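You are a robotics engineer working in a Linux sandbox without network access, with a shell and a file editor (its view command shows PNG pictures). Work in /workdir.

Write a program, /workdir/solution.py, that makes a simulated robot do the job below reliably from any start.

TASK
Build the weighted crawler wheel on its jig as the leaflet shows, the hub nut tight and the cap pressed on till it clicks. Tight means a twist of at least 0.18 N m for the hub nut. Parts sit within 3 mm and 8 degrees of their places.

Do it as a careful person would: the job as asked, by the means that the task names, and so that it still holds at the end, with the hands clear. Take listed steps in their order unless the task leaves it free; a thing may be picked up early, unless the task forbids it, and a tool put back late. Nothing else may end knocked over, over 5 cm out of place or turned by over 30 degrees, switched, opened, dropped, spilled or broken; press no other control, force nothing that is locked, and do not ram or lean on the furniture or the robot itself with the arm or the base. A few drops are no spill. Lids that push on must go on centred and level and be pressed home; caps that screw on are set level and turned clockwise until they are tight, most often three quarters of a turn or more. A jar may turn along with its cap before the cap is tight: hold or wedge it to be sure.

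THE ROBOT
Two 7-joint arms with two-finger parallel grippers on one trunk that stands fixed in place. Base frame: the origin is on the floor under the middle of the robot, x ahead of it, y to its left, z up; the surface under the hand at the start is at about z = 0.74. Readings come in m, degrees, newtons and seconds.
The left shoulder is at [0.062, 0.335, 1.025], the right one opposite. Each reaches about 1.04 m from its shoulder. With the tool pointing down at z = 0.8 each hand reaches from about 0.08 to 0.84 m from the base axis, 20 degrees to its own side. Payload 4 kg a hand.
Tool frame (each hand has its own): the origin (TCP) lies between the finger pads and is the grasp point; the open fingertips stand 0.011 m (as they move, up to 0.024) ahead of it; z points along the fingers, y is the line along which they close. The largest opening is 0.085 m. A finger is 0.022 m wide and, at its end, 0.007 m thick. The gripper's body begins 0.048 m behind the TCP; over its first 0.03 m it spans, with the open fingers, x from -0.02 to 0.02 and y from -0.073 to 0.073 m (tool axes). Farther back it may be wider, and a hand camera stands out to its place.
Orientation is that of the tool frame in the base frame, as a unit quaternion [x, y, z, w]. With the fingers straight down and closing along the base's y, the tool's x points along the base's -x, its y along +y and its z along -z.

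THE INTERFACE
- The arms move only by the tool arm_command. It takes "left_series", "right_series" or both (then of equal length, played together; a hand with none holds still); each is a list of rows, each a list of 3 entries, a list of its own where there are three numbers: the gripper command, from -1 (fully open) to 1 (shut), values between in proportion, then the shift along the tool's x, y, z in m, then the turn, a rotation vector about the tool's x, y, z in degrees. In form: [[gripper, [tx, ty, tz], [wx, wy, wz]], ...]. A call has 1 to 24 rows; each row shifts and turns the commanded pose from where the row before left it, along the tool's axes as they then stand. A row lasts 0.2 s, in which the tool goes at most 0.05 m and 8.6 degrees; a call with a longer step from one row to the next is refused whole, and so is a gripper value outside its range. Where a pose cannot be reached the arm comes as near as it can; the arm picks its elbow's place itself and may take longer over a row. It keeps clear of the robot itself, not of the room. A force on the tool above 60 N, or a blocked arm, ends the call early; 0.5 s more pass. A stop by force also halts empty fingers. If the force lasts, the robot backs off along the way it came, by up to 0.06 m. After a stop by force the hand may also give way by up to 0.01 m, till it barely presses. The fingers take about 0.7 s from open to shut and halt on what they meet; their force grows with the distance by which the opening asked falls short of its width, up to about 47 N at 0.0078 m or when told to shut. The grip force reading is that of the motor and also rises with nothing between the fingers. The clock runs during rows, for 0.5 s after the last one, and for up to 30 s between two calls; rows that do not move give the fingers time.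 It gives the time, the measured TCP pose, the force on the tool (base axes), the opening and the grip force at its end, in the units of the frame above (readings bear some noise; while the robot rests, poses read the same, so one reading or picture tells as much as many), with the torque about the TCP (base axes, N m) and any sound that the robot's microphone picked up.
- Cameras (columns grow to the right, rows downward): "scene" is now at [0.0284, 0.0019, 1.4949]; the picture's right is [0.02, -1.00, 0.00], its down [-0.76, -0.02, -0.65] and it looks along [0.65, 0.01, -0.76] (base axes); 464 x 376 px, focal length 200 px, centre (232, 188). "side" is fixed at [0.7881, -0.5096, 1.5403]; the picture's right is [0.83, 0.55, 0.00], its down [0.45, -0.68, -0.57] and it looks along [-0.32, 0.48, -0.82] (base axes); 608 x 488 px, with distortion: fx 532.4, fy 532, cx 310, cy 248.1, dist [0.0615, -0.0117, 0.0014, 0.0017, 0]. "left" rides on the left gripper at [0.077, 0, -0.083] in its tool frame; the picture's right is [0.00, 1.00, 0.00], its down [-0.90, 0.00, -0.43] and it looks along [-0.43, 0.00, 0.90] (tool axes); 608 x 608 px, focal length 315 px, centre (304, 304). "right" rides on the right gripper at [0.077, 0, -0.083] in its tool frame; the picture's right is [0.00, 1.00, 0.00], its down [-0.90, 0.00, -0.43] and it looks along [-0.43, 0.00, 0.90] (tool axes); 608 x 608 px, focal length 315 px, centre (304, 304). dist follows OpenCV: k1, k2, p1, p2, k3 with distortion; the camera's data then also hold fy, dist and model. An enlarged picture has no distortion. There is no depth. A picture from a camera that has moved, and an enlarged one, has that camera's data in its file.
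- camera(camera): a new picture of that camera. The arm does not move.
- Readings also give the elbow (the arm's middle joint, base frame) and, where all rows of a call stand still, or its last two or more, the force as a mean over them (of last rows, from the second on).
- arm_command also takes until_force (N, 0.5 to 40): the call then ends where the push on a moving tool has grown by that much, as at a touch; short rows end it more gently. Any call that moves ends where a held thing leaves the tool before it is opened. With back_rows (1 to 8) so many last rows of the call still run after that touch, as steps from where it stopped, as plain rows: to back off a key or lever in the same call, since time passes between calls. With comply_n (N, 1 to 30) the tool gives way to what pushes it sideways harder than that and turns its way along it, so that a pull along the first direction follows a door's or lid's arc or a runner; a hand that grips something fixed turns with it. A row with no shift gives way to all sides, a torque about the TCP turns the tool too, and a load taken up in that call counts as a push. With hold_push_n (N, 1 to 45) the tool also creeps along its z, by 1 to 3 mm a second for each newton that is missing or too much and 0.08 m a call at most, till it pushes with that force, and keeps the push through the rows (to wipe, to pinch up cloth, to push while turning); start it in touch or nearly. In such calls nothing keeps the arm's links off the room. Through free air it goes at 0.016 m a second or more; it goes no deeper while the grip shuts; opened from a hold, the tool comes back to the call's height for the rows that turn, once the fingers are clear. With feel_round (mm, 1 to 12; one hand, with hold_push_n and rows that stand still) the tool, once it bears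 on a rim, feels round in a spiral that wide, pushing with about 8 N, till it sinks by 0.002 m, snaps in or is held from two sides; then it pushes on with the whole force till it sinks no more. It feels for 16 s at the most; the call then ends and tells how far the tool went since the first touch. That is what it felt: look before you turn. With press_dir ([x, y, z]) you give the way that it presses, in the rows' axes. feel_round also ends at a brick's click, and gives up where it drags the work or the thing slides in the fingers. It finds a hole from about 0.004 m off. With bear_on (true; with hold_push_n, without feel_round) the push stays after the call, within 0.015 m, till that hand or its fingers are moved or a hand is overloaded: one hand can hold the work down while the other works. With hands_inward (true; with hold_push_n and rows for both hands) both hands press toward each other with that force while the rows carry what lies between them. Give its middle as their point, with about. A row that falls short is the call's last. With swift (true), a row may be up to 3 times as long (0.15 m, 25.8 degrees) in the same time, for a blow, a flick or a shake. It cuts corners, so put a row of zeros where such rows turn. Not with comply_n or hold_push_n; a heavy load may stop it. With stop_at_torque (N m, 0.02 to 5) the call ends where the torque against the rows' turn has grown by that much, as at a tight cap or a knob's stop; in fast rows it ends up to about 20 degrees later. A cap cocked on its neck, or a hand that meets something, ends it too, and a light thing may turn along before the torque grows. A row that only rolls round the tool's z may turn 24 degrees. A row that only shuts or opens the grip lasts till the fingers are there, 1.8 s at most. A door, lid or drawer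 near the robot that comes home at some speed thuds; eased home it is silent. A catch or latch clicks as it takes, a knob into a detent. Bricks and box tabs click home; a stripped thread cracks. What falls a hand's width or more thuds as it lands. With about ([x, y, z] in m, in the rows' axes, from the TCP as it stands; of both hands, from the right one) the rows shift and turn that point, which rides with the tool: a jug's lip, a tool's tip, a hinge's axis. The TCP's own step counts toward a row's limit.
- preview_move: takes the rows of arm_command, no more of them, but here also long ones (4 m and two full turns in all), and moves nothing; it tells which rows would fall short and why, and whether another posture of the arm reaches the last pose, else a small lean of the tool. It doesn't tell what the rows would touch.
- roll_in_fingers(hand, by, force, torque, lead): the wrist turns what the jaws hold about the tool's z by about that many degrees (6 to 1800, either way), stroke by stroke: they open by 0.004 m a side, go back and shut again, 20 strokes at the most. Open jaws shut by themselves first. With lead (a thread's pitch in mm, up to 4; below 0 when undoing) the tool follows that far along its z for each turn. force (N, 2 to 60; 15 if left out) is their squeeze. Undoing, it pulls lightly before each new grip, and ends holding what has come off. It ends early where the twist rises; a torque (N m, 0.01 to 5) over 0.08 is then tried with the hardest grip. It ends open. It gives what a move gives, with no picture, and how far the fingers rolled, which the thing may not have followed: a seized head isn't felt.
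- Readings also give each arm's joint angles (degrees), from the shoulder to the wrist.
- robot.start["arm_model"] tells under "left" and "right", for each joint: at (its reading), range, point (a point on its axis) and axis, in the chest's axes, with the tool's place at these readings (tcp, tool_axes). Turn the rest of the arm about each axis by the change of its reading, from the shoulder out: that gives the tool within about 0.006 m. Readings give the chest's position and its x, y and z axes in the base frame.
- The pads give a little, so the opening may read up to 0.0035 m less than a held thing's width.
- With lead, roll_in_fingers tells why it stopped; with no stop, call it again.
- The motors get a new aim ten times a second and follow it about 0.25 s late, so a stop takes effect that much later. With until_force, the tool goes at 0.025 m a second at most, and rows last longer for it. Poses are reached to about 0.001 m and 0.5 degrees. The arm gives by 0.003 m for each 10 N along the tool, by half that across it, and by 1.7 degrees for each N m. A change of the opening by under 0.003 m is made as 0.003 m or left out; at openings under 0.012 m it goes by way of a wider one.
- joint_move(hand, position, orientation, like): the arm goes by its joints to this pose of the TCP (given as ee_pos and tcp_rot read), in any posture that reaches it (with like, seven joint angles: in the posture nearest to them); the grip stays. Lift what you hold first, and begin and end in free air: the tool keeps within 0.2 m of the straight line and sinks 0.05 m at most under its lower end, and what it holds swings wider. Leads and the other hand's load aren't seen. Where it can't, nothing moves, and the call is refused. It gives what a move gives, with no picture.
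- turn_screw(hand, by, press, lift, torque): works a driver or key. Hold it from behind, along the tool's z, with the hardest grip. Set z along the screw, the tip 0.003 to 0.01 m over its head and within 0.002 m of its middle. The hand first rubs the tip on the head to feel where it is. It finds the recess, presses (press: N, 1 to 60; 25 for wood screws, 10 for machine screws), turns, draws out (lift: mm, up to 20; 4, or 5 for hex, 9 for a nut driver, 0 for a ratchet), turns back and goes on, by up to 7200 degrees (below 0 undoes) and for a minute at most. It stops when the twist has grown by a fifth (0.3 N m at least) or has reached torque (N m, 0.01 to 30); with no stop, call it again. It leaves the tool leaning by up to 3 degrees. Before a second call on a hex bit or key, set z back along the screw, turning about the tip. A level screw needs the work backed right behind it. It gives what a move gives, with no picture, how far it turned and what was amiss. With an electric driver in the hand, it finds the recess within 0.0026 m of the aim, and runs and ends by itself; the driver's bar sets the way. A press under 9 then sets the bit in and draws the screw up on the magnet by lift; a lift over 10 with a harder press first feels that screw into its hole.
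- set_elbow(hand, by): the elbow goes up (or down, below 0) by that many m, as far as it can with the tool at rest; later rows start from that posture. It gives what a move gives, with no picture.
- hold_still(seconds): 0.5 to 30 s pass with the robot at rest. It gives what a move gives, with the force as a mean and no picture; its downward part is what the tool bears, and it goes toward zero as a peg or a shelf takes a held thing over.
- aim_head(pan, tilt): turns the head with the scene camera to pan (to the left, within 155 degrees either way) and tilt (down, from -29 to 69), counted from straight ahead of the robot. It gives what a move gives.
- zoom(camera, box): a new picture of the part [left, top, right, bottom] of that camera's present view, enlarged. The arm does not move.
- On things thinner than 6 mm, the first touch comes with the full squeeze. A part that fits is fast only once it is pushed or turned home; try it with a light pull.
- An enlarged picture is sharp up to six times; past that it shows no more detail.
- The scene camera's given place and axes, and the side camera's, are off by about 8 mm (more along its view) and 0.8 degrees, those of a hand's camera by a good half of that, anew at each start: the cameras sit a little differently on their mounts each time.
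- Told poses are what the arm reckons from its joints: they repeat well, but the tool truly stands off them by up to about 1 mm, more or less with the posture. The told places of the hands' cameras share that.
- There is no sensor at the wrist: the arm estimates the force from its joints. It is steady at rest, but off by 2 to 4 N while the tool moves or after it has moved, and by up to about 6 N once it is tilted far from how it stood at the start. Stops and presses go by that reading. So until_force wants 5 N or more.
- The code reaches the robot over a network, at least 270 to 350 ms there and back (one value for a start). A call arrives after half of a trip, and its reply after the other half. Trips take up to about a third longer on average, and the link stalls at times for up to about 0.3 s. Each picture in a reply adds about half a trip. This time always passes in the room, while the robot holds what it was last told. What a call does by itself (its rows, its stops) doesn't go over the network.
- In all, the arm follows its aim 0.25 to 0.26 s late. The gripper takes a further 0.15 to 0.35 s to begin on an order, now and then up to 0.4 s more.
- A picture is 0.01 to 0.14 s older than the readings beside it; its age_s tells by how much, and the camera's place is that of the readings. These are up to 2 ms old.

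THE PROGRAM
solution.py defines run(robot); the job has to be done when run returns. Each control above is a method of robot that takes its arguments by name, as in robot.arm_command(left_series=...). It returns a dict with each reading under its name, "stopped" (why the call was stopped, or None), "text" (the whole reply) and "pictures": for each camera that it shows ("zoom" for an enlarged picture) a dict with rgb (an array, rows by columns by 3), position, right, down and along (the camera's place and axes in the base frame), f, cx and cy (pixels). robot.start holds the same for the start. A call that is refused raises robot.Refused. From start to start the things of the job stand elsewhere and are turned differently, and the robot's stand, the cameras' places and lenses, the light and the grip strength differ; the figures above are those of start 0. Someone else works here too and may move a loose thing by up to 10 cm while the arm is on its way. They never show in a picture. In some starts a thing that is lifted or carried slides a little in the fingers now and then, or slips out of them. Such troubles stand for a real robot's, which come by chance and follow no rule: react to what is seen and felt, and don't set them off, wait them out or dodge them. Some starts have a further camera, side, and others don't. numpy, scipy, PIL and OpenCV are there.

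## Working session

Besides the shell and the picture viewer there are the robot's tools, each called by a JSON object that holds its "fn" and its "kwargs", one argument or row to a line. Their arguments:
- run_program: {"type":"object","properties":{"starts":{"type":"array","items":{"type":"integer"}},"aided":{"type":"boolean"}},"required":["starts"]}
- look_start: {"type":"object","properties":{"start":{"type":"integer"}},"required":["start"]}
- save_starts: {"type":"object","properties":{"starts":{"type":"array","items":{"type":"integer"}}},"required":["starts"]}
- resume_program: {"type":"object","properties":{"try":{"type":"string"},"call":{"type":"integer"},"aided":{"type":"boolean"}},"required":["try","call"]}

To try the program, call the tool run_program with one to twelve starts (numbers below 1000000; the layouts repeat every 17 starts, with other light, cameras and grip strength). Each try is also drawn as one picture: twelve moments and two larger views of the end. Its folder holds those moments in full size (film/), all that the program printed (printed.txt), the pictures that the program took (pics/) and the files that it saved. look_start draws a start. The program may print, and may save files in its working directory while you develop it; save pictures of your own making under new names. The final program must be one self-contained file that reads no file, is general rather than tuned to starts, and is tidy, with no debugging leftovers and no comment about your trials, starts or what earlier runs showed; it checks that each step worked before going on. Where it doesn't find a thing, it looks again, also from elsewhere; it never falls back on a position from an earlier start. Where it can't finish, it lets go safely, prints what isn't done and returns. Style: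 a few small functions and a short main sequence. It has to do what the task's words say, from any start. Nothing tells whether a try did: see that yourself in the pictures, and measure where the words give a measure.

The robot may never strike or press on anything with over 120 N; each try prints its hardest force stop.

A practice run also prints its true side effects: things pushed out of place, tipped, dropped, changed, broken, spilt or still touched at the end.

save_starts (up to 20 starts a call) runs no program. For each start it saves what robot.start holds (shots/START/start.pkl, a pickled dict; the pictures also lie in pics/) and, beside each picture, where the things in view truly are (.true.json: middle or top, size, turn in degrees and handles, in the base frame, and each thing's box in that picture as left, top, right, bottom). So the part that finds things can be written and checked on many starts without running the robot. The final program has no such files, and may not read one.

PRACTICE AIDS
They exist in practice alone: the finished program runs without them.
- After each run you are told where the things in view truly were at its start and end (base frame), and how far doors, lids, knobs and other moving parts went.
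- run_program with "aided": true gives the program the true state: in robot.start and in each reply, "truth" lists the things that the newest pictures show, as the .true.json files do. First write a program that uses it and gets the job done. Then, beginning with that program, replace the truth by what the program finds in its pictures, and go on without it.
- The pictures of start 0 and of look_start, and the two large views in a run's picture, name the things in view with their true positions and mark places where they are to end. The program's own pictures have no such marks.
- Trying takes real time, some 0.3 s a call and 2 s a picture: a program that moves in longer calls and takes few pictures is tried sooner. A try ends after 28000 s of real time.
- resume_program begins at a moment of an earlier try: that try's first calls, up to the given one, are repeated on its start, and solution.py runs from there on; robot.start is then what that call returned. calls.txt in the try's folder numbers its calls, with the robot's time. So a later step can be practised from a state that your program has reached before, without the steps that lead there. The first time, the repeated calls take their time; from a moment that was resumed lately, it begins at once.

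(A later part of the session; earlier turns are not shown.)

```bash
cd /workdir; ls; wc -l src/*.py; cat dev/mk.sh; cat src/a_geom.py src/b_shapes.py src/c_vision.py
```

```text
__pycache__
dev
pics
runs
shots
solution.py
src
start0
   73 src/a_geom.py
  118 src/b_shapes.py
  186 src/c_vision.py
  146 src/d_hand.py
  107 src/e_bench.py
  138 src/f_scene.py
   88 src/g_plan.py
  355 src/h_work.py
   19 src/i_main.py
 1230 total
#!/bin/bash
cd /workdir; cat src/*.py dev/trace.py "$@" > solution.py; python3 -m py_compile solution.py
import collections
import contextlib
import functools
import itertools

import cv2
import numpy as np
from numpy.linalg import inv, norm
from scipy.optimize import least_squares
from scipy.spatial.transform import Rotation

# ---------------------------------------------------------------- poses (4 x 4 matrices; mm and degrees)

UP = np.array([0., 0., 1.])


def shift(x=0., y=0., z=0.):
    T = np.eye(4)
    T[:3, 3] = x, y, z
    return T


def turn(x=0., y=0., z=0.):
    T = np.eye(4)
    T[:3, :3] = Rotation.from_rotvec([x, y, z], degrees=True).as_matrix()
    return T


def apply(T, points):
    """Points moved by a pose, or by each of a stack of poses."""
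    return np.asarray(points, float) @ np.swapaxes(T[..., :3, :3], -1, -2) + (T[..., None, :3, 3] if T.ndim > 2 else T[:3, 3])


def placed(T, position):
    """T's orientation at another position."""
    return shift(*(position - T[:3, 3])) @ T


def rotvec(T):
    return Rotation.from_matrix(T[:3, :3]).as_rotvec(degrees=True)


def unit(v):
    return v / np.maximum(norm(v, axis=-1, keepdims=True), 1e-12)


def dot(a, b):
    return (a * b).sum(-1)


def angle(a, b):
    return np.degrees(np.arctan2(norm(np.cross(a, b), axis=-1), dot(a, b)))


def swing(a, b):
    """Rotation vector of the shortest turn from direction a to direction b."""
    return unit(np.cross(a, b)) * angle(a, b)


def tilt_of(T):
    return angle(T[:3, 2], UP)


def heading(v):
    return np.degrees(np.arctan2(v[1], v[0]))


def wrap(degrees, period=360):
    return (degrees + period / 2) % period - period / 2


DOWN = turn(y=180)
MOUNT = shift(77, 0, -83) @ turn(y=-25.47) @ turn(z=90)


# ---------------------------------------------------------------- shapes

def circle(r, z, x=0., y=0.):
    """Points and tangents of a level circle."""
    a = np.linspace(0, 2 * np.pi, int(np.clip(4 * r, 20, 72)), endpoint=False)
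    return np.c_[x + r * np.cos(a), y + r * np.sin(a), z + 0 * a, -np.sin(a), np.cos(a), 0 * a]


def line(a, b, count):
    return np.c_[np.linspace(a, b, count + 2)[1:-1], np.tile(unit(np.subtract(b, a, dtype=float)), (count, 1))]


def sight_lines(points, eye):
    return points[:, None] + unit(eye - points)[:, None] * np.geomspace(0.3, 90, 48)[:, None]


class Round:
    """A turned part, given by its (radius, height) profile. Its origin is the middle of its underside."""

    def __init__(self, profile, circles=None, sides=True):
        self.radius, self.height = np.max(profile, axis=0)
        self.middle = UP * (self.height + min(z for _, z in profile)) / 2
        self.circles = np.vstack([circle(*c) for c in circles or [p for p in profile if p[0]]])
        self.sides = [(a[0], a[1], b[1]) for a, b in zip(profile, profile[1:]) if sides and a[0] == b[0] and b[1] - a[1] > 5]
        self.hull = np.vstack([circle(*p)[:, :3] for p in profile if p[0]])
        solid = cv2.fillPoly(np.zeros((800, 600), 'u1'), [np.round(np.multiply(profile, 10) + [0, 50]).astype('i4')], 1)
        self.depths = (cv2.distanceTransform(1 - solid, cv2.DIST_L2, 0) - cv2.distanceTransform(solid, cv2.DIST_L2, 0)) / 10
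        self.tops = np.where(solid.any(0), 74.9 - solid[::-1].argmax(0) / 10, -np.inf)
        z, r = np.nonzero(self.depths < -1)
        k = np.arange(200)
        z, r = z[k * len(z) // 200] / 10 - 5, r[k * len(r) // 200] / 10
        self.inside = np.c_[r * np.cos(2.4 * k), r * np.sin(2.4 * k), z]

    def distance(self, points):
        """How far points of the part's frame are from its surface; below zero inside it."""
        r, z = np.hypot(points[..., 0], points[..., 1]), points[..., 2]
        near_r, near_z = np.minimum(r, self.radius + 4), np.clip(z, -4, self.height + 4)
        depth = self.depths[(near_z * 10 + 50.5).astype(int), (near_r * 10 + 0.5).astype(int)]
        return depth + np.hypot(r - near_r, z - near_z)

    def top(self, points):
        """The part's height over points of its frame."""
        return self.tops[np.minimum(10 * np.hypot(points[..., 0], points[..., 1]), 599).astype(int)]

    def edges(self, eye):
        """Points and tangents of the edges that an eye sees (all in the part's frame)."""
        edges = [self.circles]
        for (r, low, high), side in itertools.product(self.sides, (1, -1)):
            if norm(eye[:2]) > 0.15 * abs(eye[2]) + r:
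                a = np.arctan2(eye[1], eye[0]) + side * np.arccos(r / norm(eye[:2]))
                x, y = r * np.cos(a), r * np.sin(a)
                edges.append(line((x, y, low), (x, y, high), int((high - low) / 2)))
        edges = np.vstack(edges)
        return edges[self.distance(sight_lines(edges[:, :3], eye)).min(1) > -0.15]


class Square:
    """A level square, centred on its origin."""

    def __init__(self, side):
        self.radius, self.middle = side / 2, np.zeros(3)
        self.corners = side / 2 * np.array([[1, 1, 0], [-1, 1, 0], [-1, -1, 0], [1, -1, 0]])

    def edges(self, eye):
        return np.vstack([line(a, b, 10) for a, b in zip(self.corners, np.roll(self.corners, 1, axis=0))])


PEG = Square(9.27)
POCKETS = [(19, 0), (0, 19), (-19, 0), (0, -19)]
INNER = Round([(0, 0), (36, 0), (36, 3.7), (30, 4), (30, 13.7), (29.6, 14), (9.5, 14), (7.5, 16), (7.5, 27), (3, 27),
               (3, 65.5), (2, 67), (0, 67)],
              [(36, 0.3), (35.8, 3.8), (30, 4), (29.8, 13.9), (9.5, 14), (7.5, 16), (7.5, 27), (2, 67)]
              + [(6.55, 13.85, x, y) for x, y in POCKETS])
WEIGHT = Round([(0, 0), (4.8, 0), (6, 1.2), (6, 20.8), (4.8, 22), (0, 22)])
RING = Round([(26, 0), (29.2, 0), (29.7, 0.5), (29.7, 13.5), (29.2, 14), (26, 14)],
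             [(26, 0.3), (29.65, 0.4), (29.7, 13.5), (29.2, 14), (26, 14)])
TYRE = Round([(33, 0), (47, 0), (54, 3), (54, 40), (47, 44), (30.3, 44), (30.3, 3)], [(30.3, 44), (47, 44), (30.3, 3)], False)
OUTER = Round([(3.3, 0), (28, 0), (29.8, 2), (29.8, 19), (36, 19), (36, 22), (27.1, 22), (27.1, 3), (10, 3), (10, 15), (3.3, 15)],
              [(29.8, 2), (36, 19), (36, 22), (27.1, 22), (10, 15), (3.3, 15)])
WASHER = Round([(3.3, 0), (9.55, 0), (9.95, 0.4), (9.95, 6.6), (9.55, 7), (3.3, 7)])
NUT = Round([(3.3, 0), (7, 0), (7, 3), (12.8, 3), (12.8, 10.8), (12.6, 11), (3.3, 11)], [(12.6, 11), (3.3, 11), (12.7, 3.2), (7, 0), (3.3, 0)])
CAP = Round([(3.1, 0), (7, 0), (7, 9.5), (4, 12), (0, 12), (0, 6), (3.1, 6)], [(3.1, 0), (7, 0), (7, 9.5), (4, 12)])

STUD = Round([(0, 51), (3, 51), (3, 65.5), (2, 67), (0, 67)], [(2, 67), (3, 65.5)])


class Kind:
    """A sort of part: its shape and colour, its seats on the jig, and how it is gripped.

    tints: the ranges of its red, green / red and blue / green. level: how high over the jig's plate it comes to rest.
    The fingers close on a width, between the two heights of band, with their tips no lower than floor; on a wall, that
    far from the part's axis. slide: the last of its way home, where the fingers have no room. symmetry: the turn about
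    its axis after which it fits its seat again. tumbles: the tilts at which it may lie after a fall."""

    def __init__(self, name, shape, tints, level, width, band, floor, wall=0., gap=12., squeeze=9., slide=0., symmetry=15,
                 tumbles=(), places=((0, 0),)):
        self.name, self.shape, self.tints, self.width, self.band, self.floor = name, shape, np.array(tints), width, band, floor
        self.wall, self.gap, self.squeeze, self.slide, self.symmetry, self.tumbles = wall, gap, squeeze, slide, symmetry, tumbles
        self.seats = [shift(x, y, level) for x, y in places]

    def coloured_like(self, rgb):
        tint = np.r_[rgb[0], rgb[1:] / rgb[:2]]
        return bool(np.all((self.tints[:, 0] <= tint) & (tint <= self.tints[:, 1])))


GREY = [(0.8, 1.2), (0.8, 1.2)]
INNER_RIM = Kind('inner rim', INNER, [(60, 300)] + GREY, 0, 15, (16, 27), 19, symmetry=90)
BRASS_WEIGHT = Kind('brass weight', WEIGHT, [(50, 300), (0.52, 1.06), (0.2, 1)], 4, 12, (1.2, 20.8), 11.5, tumbles=[90], places=POCKETS)
LOCK_RING = Kind('lock ring', RING, [(0, 300), (1.25, 5), (0.3, 0.9)], 14, 59.4, (0.5, 13.5), 3, squeeze=6)
CRAWLER_TYRE = Kind('tyre', TYRE, [(0, 130), (0.75, 1.3), (0.7, 1.3)], 3, 25.5, (3, 41), 31, wall=41, gap=9)
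OUTER_RIM = Kind('outer rim', OUTER, [(40, 300), (0, 0.58), (0, 1.5)], 28, 72, (19, 22), 14.5, gap=11, squeeze=7, slide=6.5)
HUB_WASHER = Kind('hub washer', WASHER, [(0, 190), (1.2, 5), (1.1, 3.5)], 43, 19.9, (0.4, 6.6), 1.5, tumbles=[90])
HUB_NUT = Kind('hub nut', NUT, [(50, 300)] + GREY, 55.5, 25.6, (3, 11), 3, tumbles=[90, 180])
HUB_CAP = Kind('hub cap', CAP, [(70, 300), (0.74, 1.06), (0.05, 0.68)], 63, 14, (0, 9.5), 2, tumbles=[90, 180])
LARGE_KINDS, SMALL_KINDS = [CRAWLER_TYRE, OUTER_RIM, LOCK_RING, INNER_RIM], [HUB_NUT, HUB_WASHER, HUB_CAP, BRASS_WEIGHT]
NUT_HOME, CAP_HOME = 50., 62.


# ---------------------------------------------------------------- pictures

def tip_ahead(opening):
    """How far the fingertips stand ahead of the TCP."""
    return np.sqrt(57.5 ** 2 - (opening / 2 - 5.5) ** 2) - 33


def camera_pose(picture):
    T = shift(*np.multiply(picture['position'], 1000))
    T[:3, :3] = Rotation.from_matrix(np.c_[picture['right'], picture['down'], picture['along']]).as_matrix()
    return T


def doubled(directions):
    """Unit vectors in a picture at twice the angle, so that opposite directions become the same."""
    u, v = directions.T
    return np.c_[u * u - v * v, 2 * u * v].astype('f4')


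class View:
    """A picture with its camera's pose; from a hand's camera, also with the fingers that hide a part of it."""

    def __init__(self, picture, camera, tool=None, opening=None):
        self.rgb, self.camera, self.tool, self.opening = picture['rgb'], camera, tool, opening
        self.blockers = []
        self.f, self.centre = picture['f'], np.array([picture['cx'], picture['cy']]) - 0.5
        self.size = np.array(self.rgb.shape[1::-1])
        self.tones = cv2.GaussianBlur(np.sqrt(self.rgb.astype('f4') + 8) * 20, (0, 0), 1)
        self.grain = max(0.5, np.median(norm(self.tones[:, 2:] - self.tones[:, :-2], axis=2)) / 2)

    @property
    def eye(self):
        return self.camera[:3, 3]

    def field(self):
        """At each pixel, how clear an edge is there (0 to 1) and twice its direction, as a vector."""
        slopes = cv2.Sobel(self.tones, -1, 1, 0, scale=1 / 8) + 1j * cv2.Sobel(self.tones, -1, 0, 1, scale=1 / 8)
        field = (slopes ** 2).sum(2)
        field /= abs(field) + (5 * self.grain) ** 2
        return np.dstack([field.real, field.imag]).astype('f4')

    def among(self, parts):
        """This view, knowing that these parts hide what lies behind them."""
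        self.blockers = parts
        return self

    def project(self, points):
        p = apply(inv(self.camera), points)
        return p[..., :2] / np.maximum(p[..., 2:], 1) * self.f + self.centre

    def rays(self, pixels):
        pixels = np.asarray(pixels, float)
        return np.concatenate([(pixels - self.centre) / self.f, np.ones_like(pixels[..., :1])], -1) @ self.camera[:3, :3].T

    def on_level(self, pixels, z):
        rays = self.rays(pixels)
        return self.eye + rays * (z - self.eye[2]) / np.minimum(rays[..., 2:], -1e-3)

    def scale(self, point):
        """Pixels to the millimetre at that point."""
        return self.f / max(apply(inv(self.camera), point)[2], 1)

    def sample(self, image, pixels):
        return cv2.remap(image, pixels.astype('f4'), None, cv2.INTER_CUBIC, borderMode=cv2.BORDER_REPLICATE)

    def shows(self, points):
        """Which points lie in the picture and are not behind the gripper."""
        pixels = self.project(points)
        shown = ((pixels > 3) & (pixels < self.size - 4)).all(-1)
        if self.tool is None:
            return shown
        half, tip = self.opening / 2, tip_ahead(self.opening)
        boxes = [((-11.5, half - 0.7, tip - 39), (11.5, half + 8.5, tip + 0.5)), ((-8, half + 7, tip - 39), (8, half + 17, tip - 2)),
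                 ((-20, max(min(half, 15), half - 20), -70), (20, 90, tip - 37)), ((-40, 0, -120), (37, 45, -47))]
        eye = apply(inv(self.tool), self.eye)
        rays = apply(inv(self.tool), points) - eye
        for box, side in itertools.product(boxes, (1, -1)):
            a, b = ((np.multiply(corner, [1, side, 1]) - eye) / (rays + 1e-9) for corner in box)
            enters, leaves = np.minimum(a, b).max(-1), np.maximum(a, b).min(-1)
            shown &= ~((enters < leaves) & (enters < 1) & (leaves > 0))
        return shown

    def colour(self, shape, T):
        """The middling colour where the shape would be seen."""
        points = apply(T, shape.inside)
        points = points[self.shows(points)]
        return np.median(self.sample(self.rgb, self.project(points)[None])[0], axis=0) + 2. if len(points) else np.ones(3)

    def knots(self, point):
        """The pixels round which edges of all directions crowd, as they do on a small thing."""
        scale = self.scale(point)
        spread = cv2.GaussianBlur(np.dstack([self.field, norm(self.field, axis=2)]), (0, 0), 6 * scale)
        crowding = (spread[..., 2] - norm(spread[..., :2], axis=2)) * scale
        window = np.ones((2 * int(9 * scale) + 1,) * 2)
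        return np.argwhere((crowding > 0.5) & (crowding == cv2.dilate(crowding, window)))[:, ::-1]

    def outline(self, shape, T):
        """The shape's edges at pose T that this view shows: points, their pixels and the directions there."""
        edges = shape.edges(apply(inv(T), self.eye))
        points = apply(T, edges[:, :3])
        shown = self.shows(points)
        for part in self.blockers:
            shown &= part.kind.shape.distance(apply(inv(part.pose), sight_lines(points, self.eye))).min(1) > -0.15
        points, tangents = points[shown], edges[shown, 3:] @ T[:3, :3].T
        pixels = self.project(points)
        return points, pixels, unit(self.project(points + 0.1 * tangents) - pixels)

    def match(self, shape, T, reach):
        """For each edge point: the plane through the nearest edge in the picture, the distance to it, and its clearness."""
        points, pixels, along = self.outline(shape, T)
        if len(points) < 8:
            return np.zeros((1, 3)), np.zeros((1, 3)), np.zeros(1), np.zeros(1)
        across = along[:, ::-1] * [1, -1]
        width = max(reach * self.scale(points.mean(0)), 1)
        steps = np.arange(-int(1.5 * width) - 3, int(1.5 * width) + 4)
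        strip = pixels[:, None] + steps[:, None] * across[:, None]
        tones = sum(self.sample(self.tones, strip + k * along[:, None]) for k in (-1.5, 0, 1.5)) / 3
        slope = norm(tones[:, 2:] - tones[:, :-2], axis=2) / 2
        before, here, after, steps = slope[:, :-2], slope[:, 1:-1], slope[:, 2:], steps[2:-2]
        clear = np.clip((here - 1.5 * self.grain) / (here + 2 * self.grain), 0, 1) * (here > before) * (here >= after)
        best = np.arange(len(points)), (clear * np.exp(-0.5 * (steps / width) ** 2)).argmax(1)
        peak = 0.5 * (before[best] - after[best]) / np.minimum(before[best] - 2 * here[best] + after[best], -1e-6)
        found = pixels + (steps[best[1]] + np.clip(peak, -0.5, 0.5))[:, None] * across
        normals = unit(np.cross(self.rays(found), self.rays(found + along)))
        aligned = dot(unit(self.sample(self.field, found[None])[0]), doubled(across))
        return points, normals, dot(points - self.eye, normals), clear[best] * np.clip(2.5 * aligned - 1, 0, 1)


def middle(shape, T):
    return apply(T, shape.middle)


def fit(shape, T, views, sigma, reach=1.2, axes=np.eye(4)):
    """Pull a shape from pose T onto the edges in the views; gives the pose and the share of its edges found, in the worst direction.

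    sigma: how far it may shift along and turn about the axes. Each view but the last may be a little off."""
    pivot, count = middle(shape, T), 6 + 3 * len(views)
    frame = np.kron(np.eye(count // 3), axes[:3, :3])
    stiffness = frame / np.r_[sigma, [0.3] * (count - 9), [1e-3] * 3] ** 2 @ frame.T
    x = np.zeros(count)
    for tolerance in np.r_[np.geomspace(reach, 0.25, 6), 0.25]:
        pose = shift(*(pivot + x[:3])) @ turn(*x[3:6]) @ shift(*-pivot) @ T
        H, g, shares = stiffness, -stiffness @ x, []
        for view, k in zip(views, range(6, count, 3)):
            points, normals, miss, clear = view.match(shape, shift(*x[k:k + 3]) @ pose, tolerance)
            pixel = 1 / view.scale(pivot)
            weight = clear / (1 + (miss / max(0.4 * tolerance, 0.5 * pixel)) ** 2) ** 2
            J = np.zeros((len(points), count))
            J[:, :3] = J[:, k:k + 3] = normals
            J[:, 3:6] = np.radians(np.cross(points - pivot - x[:3], normals))
            weighted = J.T * weight / len(points) / max(0.02, 0.1 * pixel) ** 2
            H, g = H + weighted @ J, g - weighted @ miss
            found = np.minimum(2 * clear, 1) * np.exp(-0.5 * (miss / max(0.15 + 0.004 * shape.radius, 0.6 * pixel)) ** 2)
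            ways = (normals @ view.camera[:3, :2] @ [[1, 0.7, 0, -0.7], [0, 0.7, 1, 0.7]]) ** 4
            shares.append(np.min(found @ ways / (ways.sum(0) + 0.5)))
        x += np.linalg.solve(H, g)
    return pose, min(shares)


def best_fit(shape, guesses, *arguments):
    """Fit from each of the guessed poses, and once more from the best result."""
    pose, _ = max((fit(shape, T, *arguments) for T in guesses), key=lambda result: result[1])
    return fit(shape, pose, *arguments)


def search(shape, guesses, view, radius, keep=4):
    """Slide each guessed pose level over the picture, up to radius; gives those that lie best on its edges."""
    scale = view.scale(middle(shape, guesses[0]))
    zoom = min(1., 1 / (scale * (0.3 + 0.012 * shape.radius)))
    field = cv2.resize(view.field, None, fx=zoom, fy=zoom, interpolation=cv2.INTER_AREA)
    n = int(radius * scale * zoom) + 1
    field = np.pad(cv2.GaussianBlur(field, (0, 0), 0.7), ((n, n + 1), (n, n + 1), (0, 0)))
    found = []
    for T in guesses:
        _, pixels, along = view.outline(shape, T)
        votes = np.zeros((2 * n + 1, 2 * n + 1), 'f4')
        for (u, v), w in zip(((pixels + 0.5) * zoom).astype(int), -doubled(along)):
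            votes += field[v:v + 2 * n + 1, u:u + 2 * n + 1] @ w
        _, top, _, at = cv2.minMaxLoc(votes)
        here = middle(shape, T)
        there = view.on_level(view.project(here) + (np.array(at) - n) / zoom, here[2])
        found.append((top / (len(pixels) + 20), shift(*(there - here)) @ T))
    return [T for _, T in sorted(found, key=lambda item: -item[0])[:keep]]
```

```bash
cd /workdir; cat src/d_hand.py src/e_bench.py src/f_scene.py
```

```text
# ---------------------------------------------------------------- the hands

UPPER_ARM, FOREARM, WRIST_TO_TCP = 421., 314., 309.5
FULLY_OPEN = 85.


class Trouble(Exception):
    """A step did not go as meant; it may be tried again."""


class Stuck(Exception):
    """The job cannot be finished."""


def hand_balls(opening):
    """Balls (x, y, z, radius) that fill the gripper, its camera and the wrist."""
    tip = [(x, y, 0, 0) for x in (-11, -4, 4, 11) for y in (0, 7)]
    pad = [(x, 3.5, z, 3.5) for x in (-7.5, 7.5) for z in (-4, -12, -21, -32)]
    back = [(x, *ball) for x in (-5, 5) for ball in [(9.5, -7, 2.5), (12, -13, 2.5), (12, -24, 4)]] + [(0, 10, -37, 12), (0, 20, -54, 19)]
    finger = np.vstack([np.add(tip + pad + back, [0, opening / 2, tip_ahead(opening), 0]), (0, 42 + opening / 8, -72, 21)])
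    body = [(0, 0, -90, 39), (0, 0, -135, 46), (0, 0, -190, 50), (0, 0, -250, 50), (0, 0, -310, 55), (80, 0, -100, 30), (60, 0, -165, 35)]
    return np.vstack([finger, finger * [1, -1, 1, 1], body])


def between(A, B, t, extra_turn=0.):
    """The tool pose at share t of the way from A to B: its lean and its turn about the upright change evenly."""
    leans = [swing(-UP, T[:3, 2]) for T in (A, B)]
    yaws = [heading((turn(*-lean) @ T @ DOWN)[:, 0]) for lean, T in zip(leans, (A, B))]
    yaw = yaws[0] + t * (wrap(yaws[1] - yaws[0]) + extra_turn)
    return shift(*(A + t * (B - A))[:3, 3]) @ turn(*(leans[0] + t * (leans[1] - leans[0]))) @ turn(z=yaw) @ DOWN


class Hand:
    def __init__(self, robot, name):
        self.robot, self.name, self.side = robot, name, 1 if name == 'left' else -1
        self.shoulder, self.berth = np.array([60., 333. * self.side, 1025.]), np.array([300., 295. * self.side, 1030.])
        self.reading, self.mount, self.grip, self.plate = robot.start, MOUNT, -1., None
        self.pose, self.sounds = self.measured(), ''

    def read(self, what):
        return np.array(self.reading[f'{self.name}_{what}'], float)

    def measured(self):
        return shift(*1000 * self.read('ee_pos')) @ turn(*Rotation.from_quat(self.read('tcp_rot')).as_rotvec(degrees=True))

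    @property
    def opening(self):
        return 1000 * float(self.read('opening'))

    def posture(self, T):
        """With the elbow up: the elbow's place, the arm's stretch, and the wrist's twist, bend and roll (0 to 360)."""
        x, y, z, tcp = np.moveaxis(T[..., :3, :], -1, 0)
        line = tcp - WRIST_TO_TCP * z - self.shoulder
        stretch, forward = norm(line, axis=-1), unit(line)
        span = np.clip(stretch, 150, UPPER_ARM + FOREARM - 1)[..., None]
        a = (UPPER_ARM ** 2 - FOREARM ** 2 + span ** 2) / (2 * span)
        hinge = unit(np.cross(UP, forward))
        upper = a * forward + np.sqrt(UPPER_ARM ** 2 - a ** 2) * np.cross(forward, hinge)
        forearm = span * forward - upper
        wrist = np.cross(forearm, z)
        roll = np.degrees(np.arctan2(-dot(wrist, x), dot(wrist, y))) % 360
        return self.shoulder + upper, stretch, angle(hinge, wrist), angle(forearm, z), roll

    def strain(self, T):
        """Zero where the arm takes the pose with ease; over one where it comes near its limits."""
        _, stretch, twist, bend, roll = self.posture(T)
        wrist = T[..., :2, 3] - WRIST_TO_TCP * T[..., :2, 2]
        other_hand = norm(wrist - self.berth[:2] * [1, -1], axis=-1)
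        excess = [(stretch - 712) / 12, (330 - stretch) / 40, (twist - 80) / 25, (35 - bend) / 12, (bend - 98) / 10,
                  (abs(roll - 180) - 135) / 15, (320 - other_hand) / 50]
        return np.sum(np.maximum(excess, 0) ** 2, axis=0)

    def way(self, goal, count=12):
        """Poses from here to the goal, turning the way round that the last joint allows."""
        rolls = [self.posture(between(self.pose, goal, t))[4] for t in np.linspace(0, 1, 13)]
        now = 180 - self.side * self.read('joint angles')[6]
        ends = now + wrap(rolls[0] - now) + wrap(np.diff(rolls)).sum()
        extra = 360 * np.round((rolls[-1] - ends) / 360) if not -15 < ends < 375 or abs(rolls[-1] - 180) < 165 else 0
        return [between(self.pose, goal, t, extra) for t in np.linspace(0, 1, count + 1)[1:]]

    def play(self, rows, **options):
        self.reading = self.robot.arm_command(**{self.name + '_series': rows}, **options)
        self.sounds += str(self.reading.get('heard') or '')
        return self.reading['stopped']

    def still(self, count):
        return [[self.grip, [0, 0, 0], [0, 0, 0]]] * count

    def follow(self, poses, step=40., rest=1, **options):
        """Go through the poses in straight lines; gives why the arm stopped or fell short, or None.

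        The rows count from the commanded pose, which a stop or the end of the arm's reach sets back; lag and touch do not."""
        rows, at = [], self.pose
        for goal in poses:
            count = int(max(norm((goal - at)[:3, 3]) / step, norm(rotvec(inv(at) @ goal)) / 8.3)) + 1
            start, rotation = at, rotvec(inv(at) @ goal)
            for t in np.arange(1, count + 1) / count:
                pose = placed(start @ turn(*t * rotation), (start + t * (goal - start))[:3, 3])
                change, at = inv(at) @ pose, pose
                rows.append([self.grip, (change[:3, 3] / 1000).tolist(), rotvec(change).tolist()])
        rows += self.still(rest)
        stopped = None
        for k in range(0, len(rows), 24):
            stopped = stopped or self.play(rows[k:k + 24], **options)
        if self.miss(at) > 2 and not stopped and not options:
            self.play(self.still(2))
        self.pose = self.measured() if stopped or self.miss(at) > 2 and not options else at
        return stopped or (f'the {self.name} hand fell short' if self.miss(at) > 6 else None)

    def miss(self, goal):
        """How far the tool is from the goal; a degree counts as one and a half millimetres."""
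        error = inv(goal) @ self.measured()
        return max(norm(error[:3, 3]), 1.5 * norm(rotvec(error)))

    def move(self, *poses, **options):
        failure = self.follow(poses, **options)
        if failure:
            raise Trouble(failure)

    def raise_elbow(self):
        if norm(1000 * self.read('elbow') - self.posture(self.pose)[0]) > 55:
            self.reading = self.robot.set_elbow(hand=self.name, by=0.25)

    def open_to(self, width):
        """Set the opening; a width of zero shuts the fingers as hard as they go."""
        self.grip = float(np.clip(1 - 2 * width / FULLY_OPEN, -1, 1))
        self.play(self.still(1))

    def look(self, point=None, radius=None):
        """Take a picture, enlarged round the point if one is given. It also tells the tool's pose most exactly."""
        if point is None:
            picture = self.robot.camera(camera=self.name)['pictures'][self.name]
        else:
            p = apply(inv(self.pose @ self.mount), point)
            half = int(np.clip(315 * radius / max(p[2], 1), 51, 304))
            u, v = np.clip(304 + 315 * p[:2] / max(p[2], 1), half, 608 - half).astype(int).tolist()
            picture = self.robot.zoom(camera=self.name, box=[u - half, v - half, u + half, v + half])['pictures']['zoom']
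        self.pose = camera_pose(picture) @ inv(MOUNT)
        return View(picture, self.pose @ self.mount, self.pose, self.opening)

    def aimed(self, orientation, point, distance, offset=(0., -0.2)):
        """The tool pose of that orientation whose camera has the point at that distance and offset from its axis."""
        camera = orientation @ self.mount
        return shift(*(point - apply(camera, distance * unit(np.r_[offset, 1.])))) @ orientation


# ---------------------------------------------------------------- the jig, and the cameras' true places

TABLE_GUESS, BOARD_THICKNESS, PLATE_THICKNESS, PEG_HEIGHT = 740., 6., 10., 8.


def facing(hand, point, roll, outward=0., sideways=0.):
    """A tool orientation near straight down. roll turns the camera from the shoulder's side toward the other arm."""
    bearing = heading(point - hand.shoulder)
    return turn(z=bearing) @ turn(sideways, -outward) @ turn(z=hand.side * roll) @ DOWN


def lowest(T, opening=FULLY_OPEN):
    balls = hand_balls(opening)
    return (apply(T, balls[:, :3])[:, 2] - balls[:, 3]).min()


def park(hand):
    goal = placed(facing(hand, hand.berth, 60), hand.berth)
    if norm((goal - hand.pose)[:3, 3]) > 20:
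        hand.move(shift(z=max(0, 900 - hand.pose[2, 3])) @ hand.pose)
        hand.move(*hand.way(goal), step=48, rest=0)
        hand.raise_elbow()


def spot_jig(view):
    """The middle of the blue square plate in a view, turned as its sides are, or None."""
    r, g, b = np.moveaxis(cv2.GaussianBlur(view.rgb.astype('f4'), (0, 0), 1) + 4, 2, 0)
    contours, _ = cv2.findContours((b > 1.25 * r).astype('u1'), cv2.RETR_EXTERNAL, cv2.CHAIN_APPROX_NONE)
    level = TABLE_GUESS + BOARD_THICKNESS + PLATE_THICKNESS - 3
    for contour in contours:
        outline = view.on_level(contour[:, 0], level)[:, :2].astype('f4')
        centre, sides, angle = cv2.minAreaRect(outline)
        if 80 < min(sides) and max(sides) < 112 and cv2.contourArea(outline) > 0.85 * sides[0] * sides[1]:
            T = shift(*centre, level) @ turn(z=wrap(angle, 90))
            around = view.sample(view.rgb, view.project(apply(T, circle(75, -7)[:, :3]))[None])[0].astype(float)
            if np.mean(around[:, 0] > 1.2 * around[:, 2]) > 0.5:
                return T
    return None


def find_jig(robot, hands):
    for pan in 0, 20, -20:
        robot.aim_head(pan=pan, tilt=50)
        picture = robot.zoom(camera='scene', box=[116, 94, 348, 282])['pictures']['zoom']
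        found = spot_jig(View(picture, camera_pose(picture)))
        if found is not None:
            return found
    for hand, y in itertools.product(hands, (100, -50)):
        spot = np.array([480., y * hand.side, 1020.])
        hand.move(*hand.way(placed(facing(hand, spot, 50), spot)))
        found = spot_jig(hand.look())
        park(hand)
        if found is not None:
            return found
    raise Trouble('the jig was not found')


def outlook(hand, point, distance, roll, outward=0., sideways=0., offset=(0., -0.2), above=TABLE_GUESS + 100):
    """A pose for a look at the point: as asked, or leaning and drawn back as far as reach and clearance call for."""
    options = []
    for more, back, spin in itertools.product(range(0, 50, 6), range(0, 120, 15), (0, 15, 30)):
        T = hand.aimed(facing(hand, point, roll + spin, outward + more, sideways), point, distance + back, offset)
        options.append((20 * hand.strain(T) + more / 6 + back / 15 + spin / 10 + max(0, above - lowest(T)), T))
    return min(options, key=lambda option: option[0])[1]


def solve_mount(sights, peg):
    """The camera's mount and the peg's pose that explain where its corners were seen, and how well they do so."""
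    def unpack(x):
        return MOUNT @ shift(*x[:3]) @ turn(*x[3:6]), peg @ shift(*x[6:9]) @ turn(z=x[9])

    def misses(x):
        mount, top = unpack(x)
        seen = [apply(inv(tool @ mount) @ top, PEG.corners) for tool, _ in sights]
        errors = np.array([p[:, :2] - rays * p[:, 2:] for p, (_, rays) in zip(seen, sights)])
        shifts = errors.mean(1, keepdims=True)
        data = np.r_[shifts.ravel() / 0.15, (errors - shifts).ravel() / 0.04]
        return np.r_[data / (1 + (data / 2) ** 2) ** 0.35, x / [4, 4, 4, 0.4, 0.4, 0.4, 15, 15, 3, 3]]

    result = least_squares(misses, np.zeros(10))
    return *unpack(result.x), 0.15 * np.median(abs(result.fun[:2 * len(sights)]))


def calibrate(hand, plate):
    """Look at the jig's peg from several sides: gives the top of its plate and corrects the camera's mount."""
    hand.move(*hand.way(outlook(hand, plate[:3, 3], 230, 50)))
    hand.raise_elbow()
    closer = spot_jig(hand.look())
    rough = peg = (plate if closer is None else closer) @ shift(z=PEG_HEIGHT + 3)
    sights = []
    for distance, roll, outward, sideways, offset in [
            (190, 50, 0, 0, (0, -0.2)), (170, 100, 0, 0, (0, -0.1)), (170, 130, 0, -22, (0, -0.6)), (250, 175, 0, 0, (0.4, -0.1)),
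            (170, 215, 0, 0, (-0.1, 0)), (170, 180, 25, 0, (0, -0.2)), (170, 70, 0, 22, (-0.45, -0.3)), (170, 50, 22, 0, (0.35, -0.4))]:
        hand.move(*hand.way(outlook(hand, peg[:3, 3], distance, roll, outward, sideways * hand.side, offset)), rest=2)
        hand.raise_elbow()
        view = hand.look(peg[:3, 3], 30)
        guesses = search(PEG, [peg @ shift(z=z) for z in (-8, 0, 8)], view, 22)
        pose, share = best_fit(PEG, guesses, [view], [9, 9, 9, 1, 1, 3], 0.6)
        if share > 0.6:
            corners = apply(inv(view.camera) @ pose, PEG.corners)
            sights.append((view.tool, corners[:, :2] / corners[:, 2:]))
            hand.mount, peg, scatter = solve_mount(sights, rough)
    if len(sights) < 5 or scatter > 0.4:
        raise Trouble(f'the {hand.name} camera did not make out the peg')
    return peg @ shift(z=-PEG_HEIGHT)


# ---------------------------------------------------------------- what stands on the table

Part = collections.namedtuple('Part', 'kind pose share', defaults=[1.])
TABLE, BOARD = -16., -10.
SLABS = [(112, 250, BOARD), (49, 49, -4), (45, 45, 0)]


def laid(shape, orientation, place, ground):
    """The shape in that orientation with its middle over the place, lowered till it touches the ground."""
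    T = shift(*(place - middle(shape, orientation))) @ orientation
    hull = apply(T, shape.hull)
    return shift(z=np.max(ground(hull) - hull[:, 2])) @ T


class Scene:
    """The jig's plate, the parts fitted on it (in the plate's frame) and the loose parts seen round it.

    After a mishap, loose parts are sought on the wheel too."""

    def __init__(self, plate, fitted=(), loose=()):
        self.plate, self.fitted, self.loose, self.mishap = plate, list(fitted), list(loose), False

    @property
    def wheel(self):
        return [part._replace(pose=self.plate @ part.pose) for part in self.fitted]

    def at(self, x=0., y=0., z=0.):
        return apply(self.plate, [x, y, z])

    def free_seats(self, kind):
        taken = [part.pose[:2, 3] for part in self.fitted if part.kind is kind]
        return [self.plate @ seat for seat in kind.seats if all(norm(seat[:2, 3] - place) > 10 for place in taken)]

    def ground(self, points):
        """The height of the table, the board, the jig or the wheel under the points."""
        p = apply(inv(self.plate), points)
        levels = [np.where((abs(p[..., 0]) < a) & (abs(p[..., 1]) < b), top, TABLE) for a, b, top in SLABS]
        levels += [T[2, 3] + kind.shape.top(p - T[:3, 3]) for kind, T, _ in self.fitted]
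        return np.max(levels, axis=0) + self.plate[2, 3]

    def landing(self, view, pixels):
        """Where the rays through the pixels come down to the height of a small part's middle."""
        points = np.array([view.on_level(pixels, self.plate[2, 3] + z) for z in np.arange(70, TABLE, -2)])
        return points[np.argmax(points[..., 2] < self.ground(points) + 7, axis=0), np.arange(len(pixels))]

    def on_jig(self, point):
        return norm((point - self.at())[:2]) < 60

    def room(self, points, without=None):
        """How far the points are from the nearest thing."""
        p = apply(inv(self.plate), points)
        nearest = p[..., 2] - TABLE
        for half_x, half_y, top in SLABS:
            out = np.stack([abs(p[..., 0]) - half_x, abs(p[..., 1]) - half_y, p[..., 2] - top], -1)
            nearest = np.minimum(nearest, norm(np.maximum(out, 0), axis=-1) + np.minimum(out.max(-1), 0))
        for part in self.fitted:
            nearest = np.minimum(nearest, part.kind.shape.distance(apply(inv(part.pose), p)))
        for part in self.loose:
            if part is not without:
                nearest = np.minimum(nearest, part.kind.shape.distance(apply(inv(part.pose), points)) - 2)
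        return nearest

    def elbow_room(self, points):
        """How far the points are from the surroundings, where unknown things may stand: the farther out, the taller."""
        x, y, z = np.moveaxis(apply(inv(self.plate), points), -1, 0)
        behind = 0.94 * (170 - x) + 0.34 * (z - TABLE)
        beside = np.maximum(268 - abs(y), z - TABLE - np.clip(x - 20, 40, 110) - np.maximum(abs(y) - 400, 0))
        return np.minimum(behind, beside)

    def risk(self, tools, opening, without=None):
        """For each tool pose, a cost that grows as the hand comes near anything."""
        balls = hand_balls(opening)
        points = apply(tools, balls[:, :3])
        room = (self.room(points, without) - balls[:, 3]).min(-1)
        spare = (self.elbow_room(points) - balls[:, 3]).min(-1)
        return 4 * np.maximum(1 - room, 0) ** 2 + 2 * np.exp(-np.maximum(room, 0) / 4) + (np.maximum(12 - spare, 0) / 12) ** 2

    def resting(self, kind, place):
        """The ways in which a part may rest at about that place."""
        shape, orientations = kind.shape, [turn(z=a) for a in range(0, 90 if kind.symmetry == 90 else 1, 15)]
        around = place + np.vstack([circle(r, 0)[:, :3] for r in (shape.radius + 10, shape.radius / 2)])
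        levels = self.plate[2, 3] + 2 * np.unique(np.round((self.ground(around) - self.plate[2, 3]) / 2))
        tumbled = [turn(z=a) @ turn(y=tilt) for tilt in kind.tumbles for a in range(0, 360 if tilt == 90 else 1, 15)]
        poses = [laid(shape, R, place, lambda _: level) for level in levels for R in orientations + tumbled]
        if len(levels) > 1:
            tilts = (12, 22, 32) if shape.radius < 20 else (5, 10)
            poses += [laid(shape, turn(z=a) @ turn(y=tilt) @ R, place, lambda _: levels[0])
                      for tilt, a, R in itertools.product(tilts, range(0, 360, 45), orientations[::2])]
        return poses

    def identify(self, kind, view, place, radius=10.):
        """The part of that kind that best explains the edges and the colour seen near the place, or None."""
        guesses = [T for T in search(kind.shape, self.resting(kind, place), view, radius, 3) if kind.coloured_like(view.colour(kind.shape, T))]
        fits = [Part(kind, *fit(kind.shape, T, [view], [5, 5, 1.5, 4, 4, 8])) for T in guesses]
        return max((part for part in fits if part.share > 0.33), key=lambda part: part.share, default=None)

    def hides(self, view, point, parts):
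        """Whether one of the parts stands in the line of sight to the point, or close to it."""
        ray = point + unit(view.eye - point) * np.arange(0., 100, 3)[:, None]
        return any(part.kind.shape.distance(apply(inv(part.pose), ray)).min() < 3 for part in parts)

    def scan(self, view, reach=0.):
        """Bring the list of loose parts up to date from a view; reach widens the field in which they are sought."""
        def in_field(point):
            x, y, _ = abs(apply(inv(self.plate), point))
            return x < 160 + reach and y < 270 + reach and np.hypot(x, y) > 10

        def in_view(point, margin):
            return view.shows(point + circle(margin, 0)[:, :3]).all()

        level, found = self.plate[2, 3], []
        wanted = [kind for kind in LARGE_KINDS + SMALL_KINDS if self.free_seats(kind)]
        centre = view.on_level(view.size / 2, level + BOARD)
        grid = view.on_level(view.size * list(itertools.product((0.5, 0.3, 0.7, 0.1, 0.9), repeat=2)), level + BOARD)
        for kind in (kind for kind in wanted if kind in LARGE_KINDS):
            for rough in search(kind.shape, [shift(*place) for place in grid], view, 0.11 * view.size[0] / view.scale(centre), 3):
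                if kind.coloured_like(view.colour(kind.shape, rough)):
                    found.append(self.identify(kind, view, rough[:3, 3]))
        found = [part for part in found if part and in_field(part.pose[:3, 3])]
        covers = found + ([] if self.mishap else self.wheel)
        for place in self.landing(view, view.knots(centre)):
            if in_field(place) and in_view(place, 6) and not self.hides(view, place - 8 * UP, covers):
                found += [self.identify(kind, view, place, 16) for kind in wanted if kind in SMALL_KINDS]
        kept = [part for part in self.loose if not in_view(part.pose[:3, 3], part.kind.shape.radius + 10)]
        self.loose = []
        for part in sorted(kept + [part for part in found if part], key=lambda part: -part.share - (part.kind in LARGE_KINDS)):
            if self.plausible(part):
                self.loose.append(part)

    def plausible(self, part):
        """Whether a sighting can be true: it overlaps no clearer one, is no vague extra of its kind, and no corner block of the jig."""
        block = all(32 < abs(c) < 50 for c in apply(inv(self.plate), middle(part.kind.shape, part.pose))[:2])
        extra = sum(other.kind is part.kind for other in self.loose) >= len(self.free_seats(part.kind))
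        inside = apply(part.pose, part.kind.shape.inside)
        overlaps = [np.mean(other.kind.shape.distance(apply(inv(other.pose), inside)) < 0) for other in self.wheel + self.loose]
        return max(overlaps, default=0) < 0.15 and not (extra and part.share < 0.5) and not block
```

```bash
cd /workdir; cat src/g_plan.py; cat src/i_main.py
```

```text
# ---------------------------------------------------------------- choosing a grasp

Plan = collections.namedtuple('Plan', 'cost hand grasp goal')
YAWS = np.array([turn(z=a) for a in range(0, 360, 15)])
HOVER = 60.


def attitude(T):
    """0 for a part that stands, 90 for one that lies on its side, 180 for one that is upside down."""
    return 90 * int(tilt_of(T) > 55) + 90 * int(tilt_of(T) > 125)


def way_out(T):
    """The direction in which a part at that pose is lifted, and from which it is approached."""
    return UP if attitude(T) == 90 else T[:3, 2] * np.sign(T[2, 2])


@functools.cache
def grasps(kind, slant):
    """Tool poses in the part's frame that hold it well, at about that slant to its axis, and the cost of each."""
    leans = sorted({side * (slant + lean) for side in (1, -1) for lean in range(-32, 33, 8)})
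    offsets = [0] if kind.wall else range(-8, 9) if slant else (0, 3, -3, 6, -6)
    balls, tip, found = hand_balls(kind.width + kind.gap), tip_ahead(kind.width), []
    band = np.arange(*kind.band, 0.25)[:, None] * UP
    for lean, offset, rise in itertools.product(leans, offsets, range(-12, 3, 2) if slant else (0, 1.5, 3)):
        T = shift(offset, kind.wall, kind.floor + rise + 11 * abs(np.sin(np.radians(lean)))) @ turn(y=lean) @ DOWN @ shift(z=-tip)
        x, _, z = apply(inv(T), band).T
        contact = 0.25 * np.sum((abs(x) < 10.5) & (z < tip))
        if contact > 2.5 and np.min(kind.shape.distance(apply(T, balls[:, :3])) - balls[:, 3]) > 0.8:
            found.append((T, 20 / min(contact, 10) + abs(abs(lean) - slant) / 25 + abs(offset) / 10 + max(rise, 0) / 3))
    costs = np.array([cost for _, cost in found])
    return np.array([T for T, _ in found]), costs - costs.min()


def plan_move(scene, hands, part, goals):
    """The best way for one hand to take the part and put it at one of the goals."""
    kind, plans = part.kind, [Plan(np.inf, hands[0], None, None)]
    tools, own_costs = grasps(kind, (attitude(part.pose) + attitude(goals[0])) // 2)

    def costs(hand, pose, chosen, opening):
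        """For each grasp and each turn about the part's axis that differs for its seat: the least cost, and its yaw."""
        poses = pose @ YAWS @ tools[chosen, None]
        cost = 4 * hand.strain(poses) + hand.strain(shift(z=HOVER) @ poses)
        cost[cost < 30] += scene.risk(poses[cost < 30], opening, part)
        cost = cost.reshape(len(chosen), -1, kind.symmetry // 15)
        return cost.min(1), cost.argmin(1) * cost.shape[2] + np.arange(cost.shape[2])

    for hand in hands:
        pick, pick_yaws = costs(hand, part.pose, np.arange(len(tools)), kind.width + kind.gap)
        pick += own_costs[:, None]
        chosen = np.argsort(pick.min(1))[:120]
        for goal in goals:
            place, place_yaws = costs(hand, goal, chosen, kind.width + 5)
            total = pick[chosen] + place + (goal[2, 3] - goals[0][2, 3]) / 2
            k, n = np.unravel_index(total.argmin(), total.shape)
            taken, put = YAWS[pick_yaws[chosen[k], n]], YAWS[place_yaws[k, n]]
            plans.append(Plan(total[k, n], hand, taken @ tools[chosen[k]], goal @ put @ inv(taken)))
    return min(plans, key=lambda plan: plan.cost)


def free_spots(scene, part):
    """Poses on the board where the part can be put down, the roomiest spots first."""
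    spots = np.array([scene.at(x, y, BOARD) for x in (-70, -35, 0, 35) for y in range(-200, 201, 25)])
    around = spots[:, None] + np.vstack([circle(r, 12 + r / 3)[::4, :3] for r in (1, 15, 30, 45)])
    rooms, best = np.minimum(scene.room(around, part) - (around - spots[:, None])[..., 2], 0).sum(1) - abs(spots - scene.at())[:, 1] / 100, []
    for spot in spots[np.argsort(-rooms)]:
        if len(best) < 3 and all(norm(spot - other) > 60 for other in best):
            best.append(spot)
    return best


def plan_next(scene, hands, part):
    """The part's next move: to its seat, or a quarter turn nearer to upright; by way of a stop where that is easier."""
    goals, spots = [shift(z=part.kind.slide) @ seat for seat in scene.free_seats(part.kind)], free_spots(scene, part)
    stops = [shift(*spot) for spot in spots]
    lying = [laid(part.kind.shape, turn(z=a) @ turn(y=90), spots[0], scene.ground) for a in range(0, 360, 45)]
    if attitude(part.pose) == 90:
        goals, stops = [shift(z=drop) @ stop for stop in stops[:2] for drop in (0, 3, 6, 9)], lying
    elif attitude(part.pose) == 180:
        goals, stops = lying, []
    plans = [plan_move(scene, hands, part, goals)]
    later = Scene(scene.plate, scene.fitted, [other for other in scene.loose if other is not part])
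    for stop in stops if plans[0].cost > 8 else []:
        first = plan_move(scene, hands, part, [stop])
        plans.append(first._replace(cost=first.cost + plan_move(later, hands, part._replace(pose=stop), goals).cost + 1))
    return min(plans, key=lambda plan: plan.cost)


# ---------------------------------------------------------------- the job

STACK = [INNER_RIM] + [BRASS_WEIGHT] * 4 + [LOCK_RING, CRAWLER_TYRE, OUTER_RIM, HUB_WASHER, HUB_NUT]


def run(robot):
    worker = Worker(robot)
    steps = [('find the jig', worker.get_ready)] + [(f'fit the {kind.name}', worker.fit_part, kind) for kind in STACK]
    steps += [('tighten the hub nut', worker.tighten_nut), ('fit the hub cap', worker.fit_part, HUB_CAP), ('press the cap home', worker.press_cap)]
    try:
        while steps:
            worker.attempt(*steps[0][1:])
            steps.pop(0)
        print('The wheel is built.')
    except Stuck as problem:
        print(f'Stopped: {problem}. Not done: {", ".join(step[0] for step in steps)}.')
    worker.leave()
```

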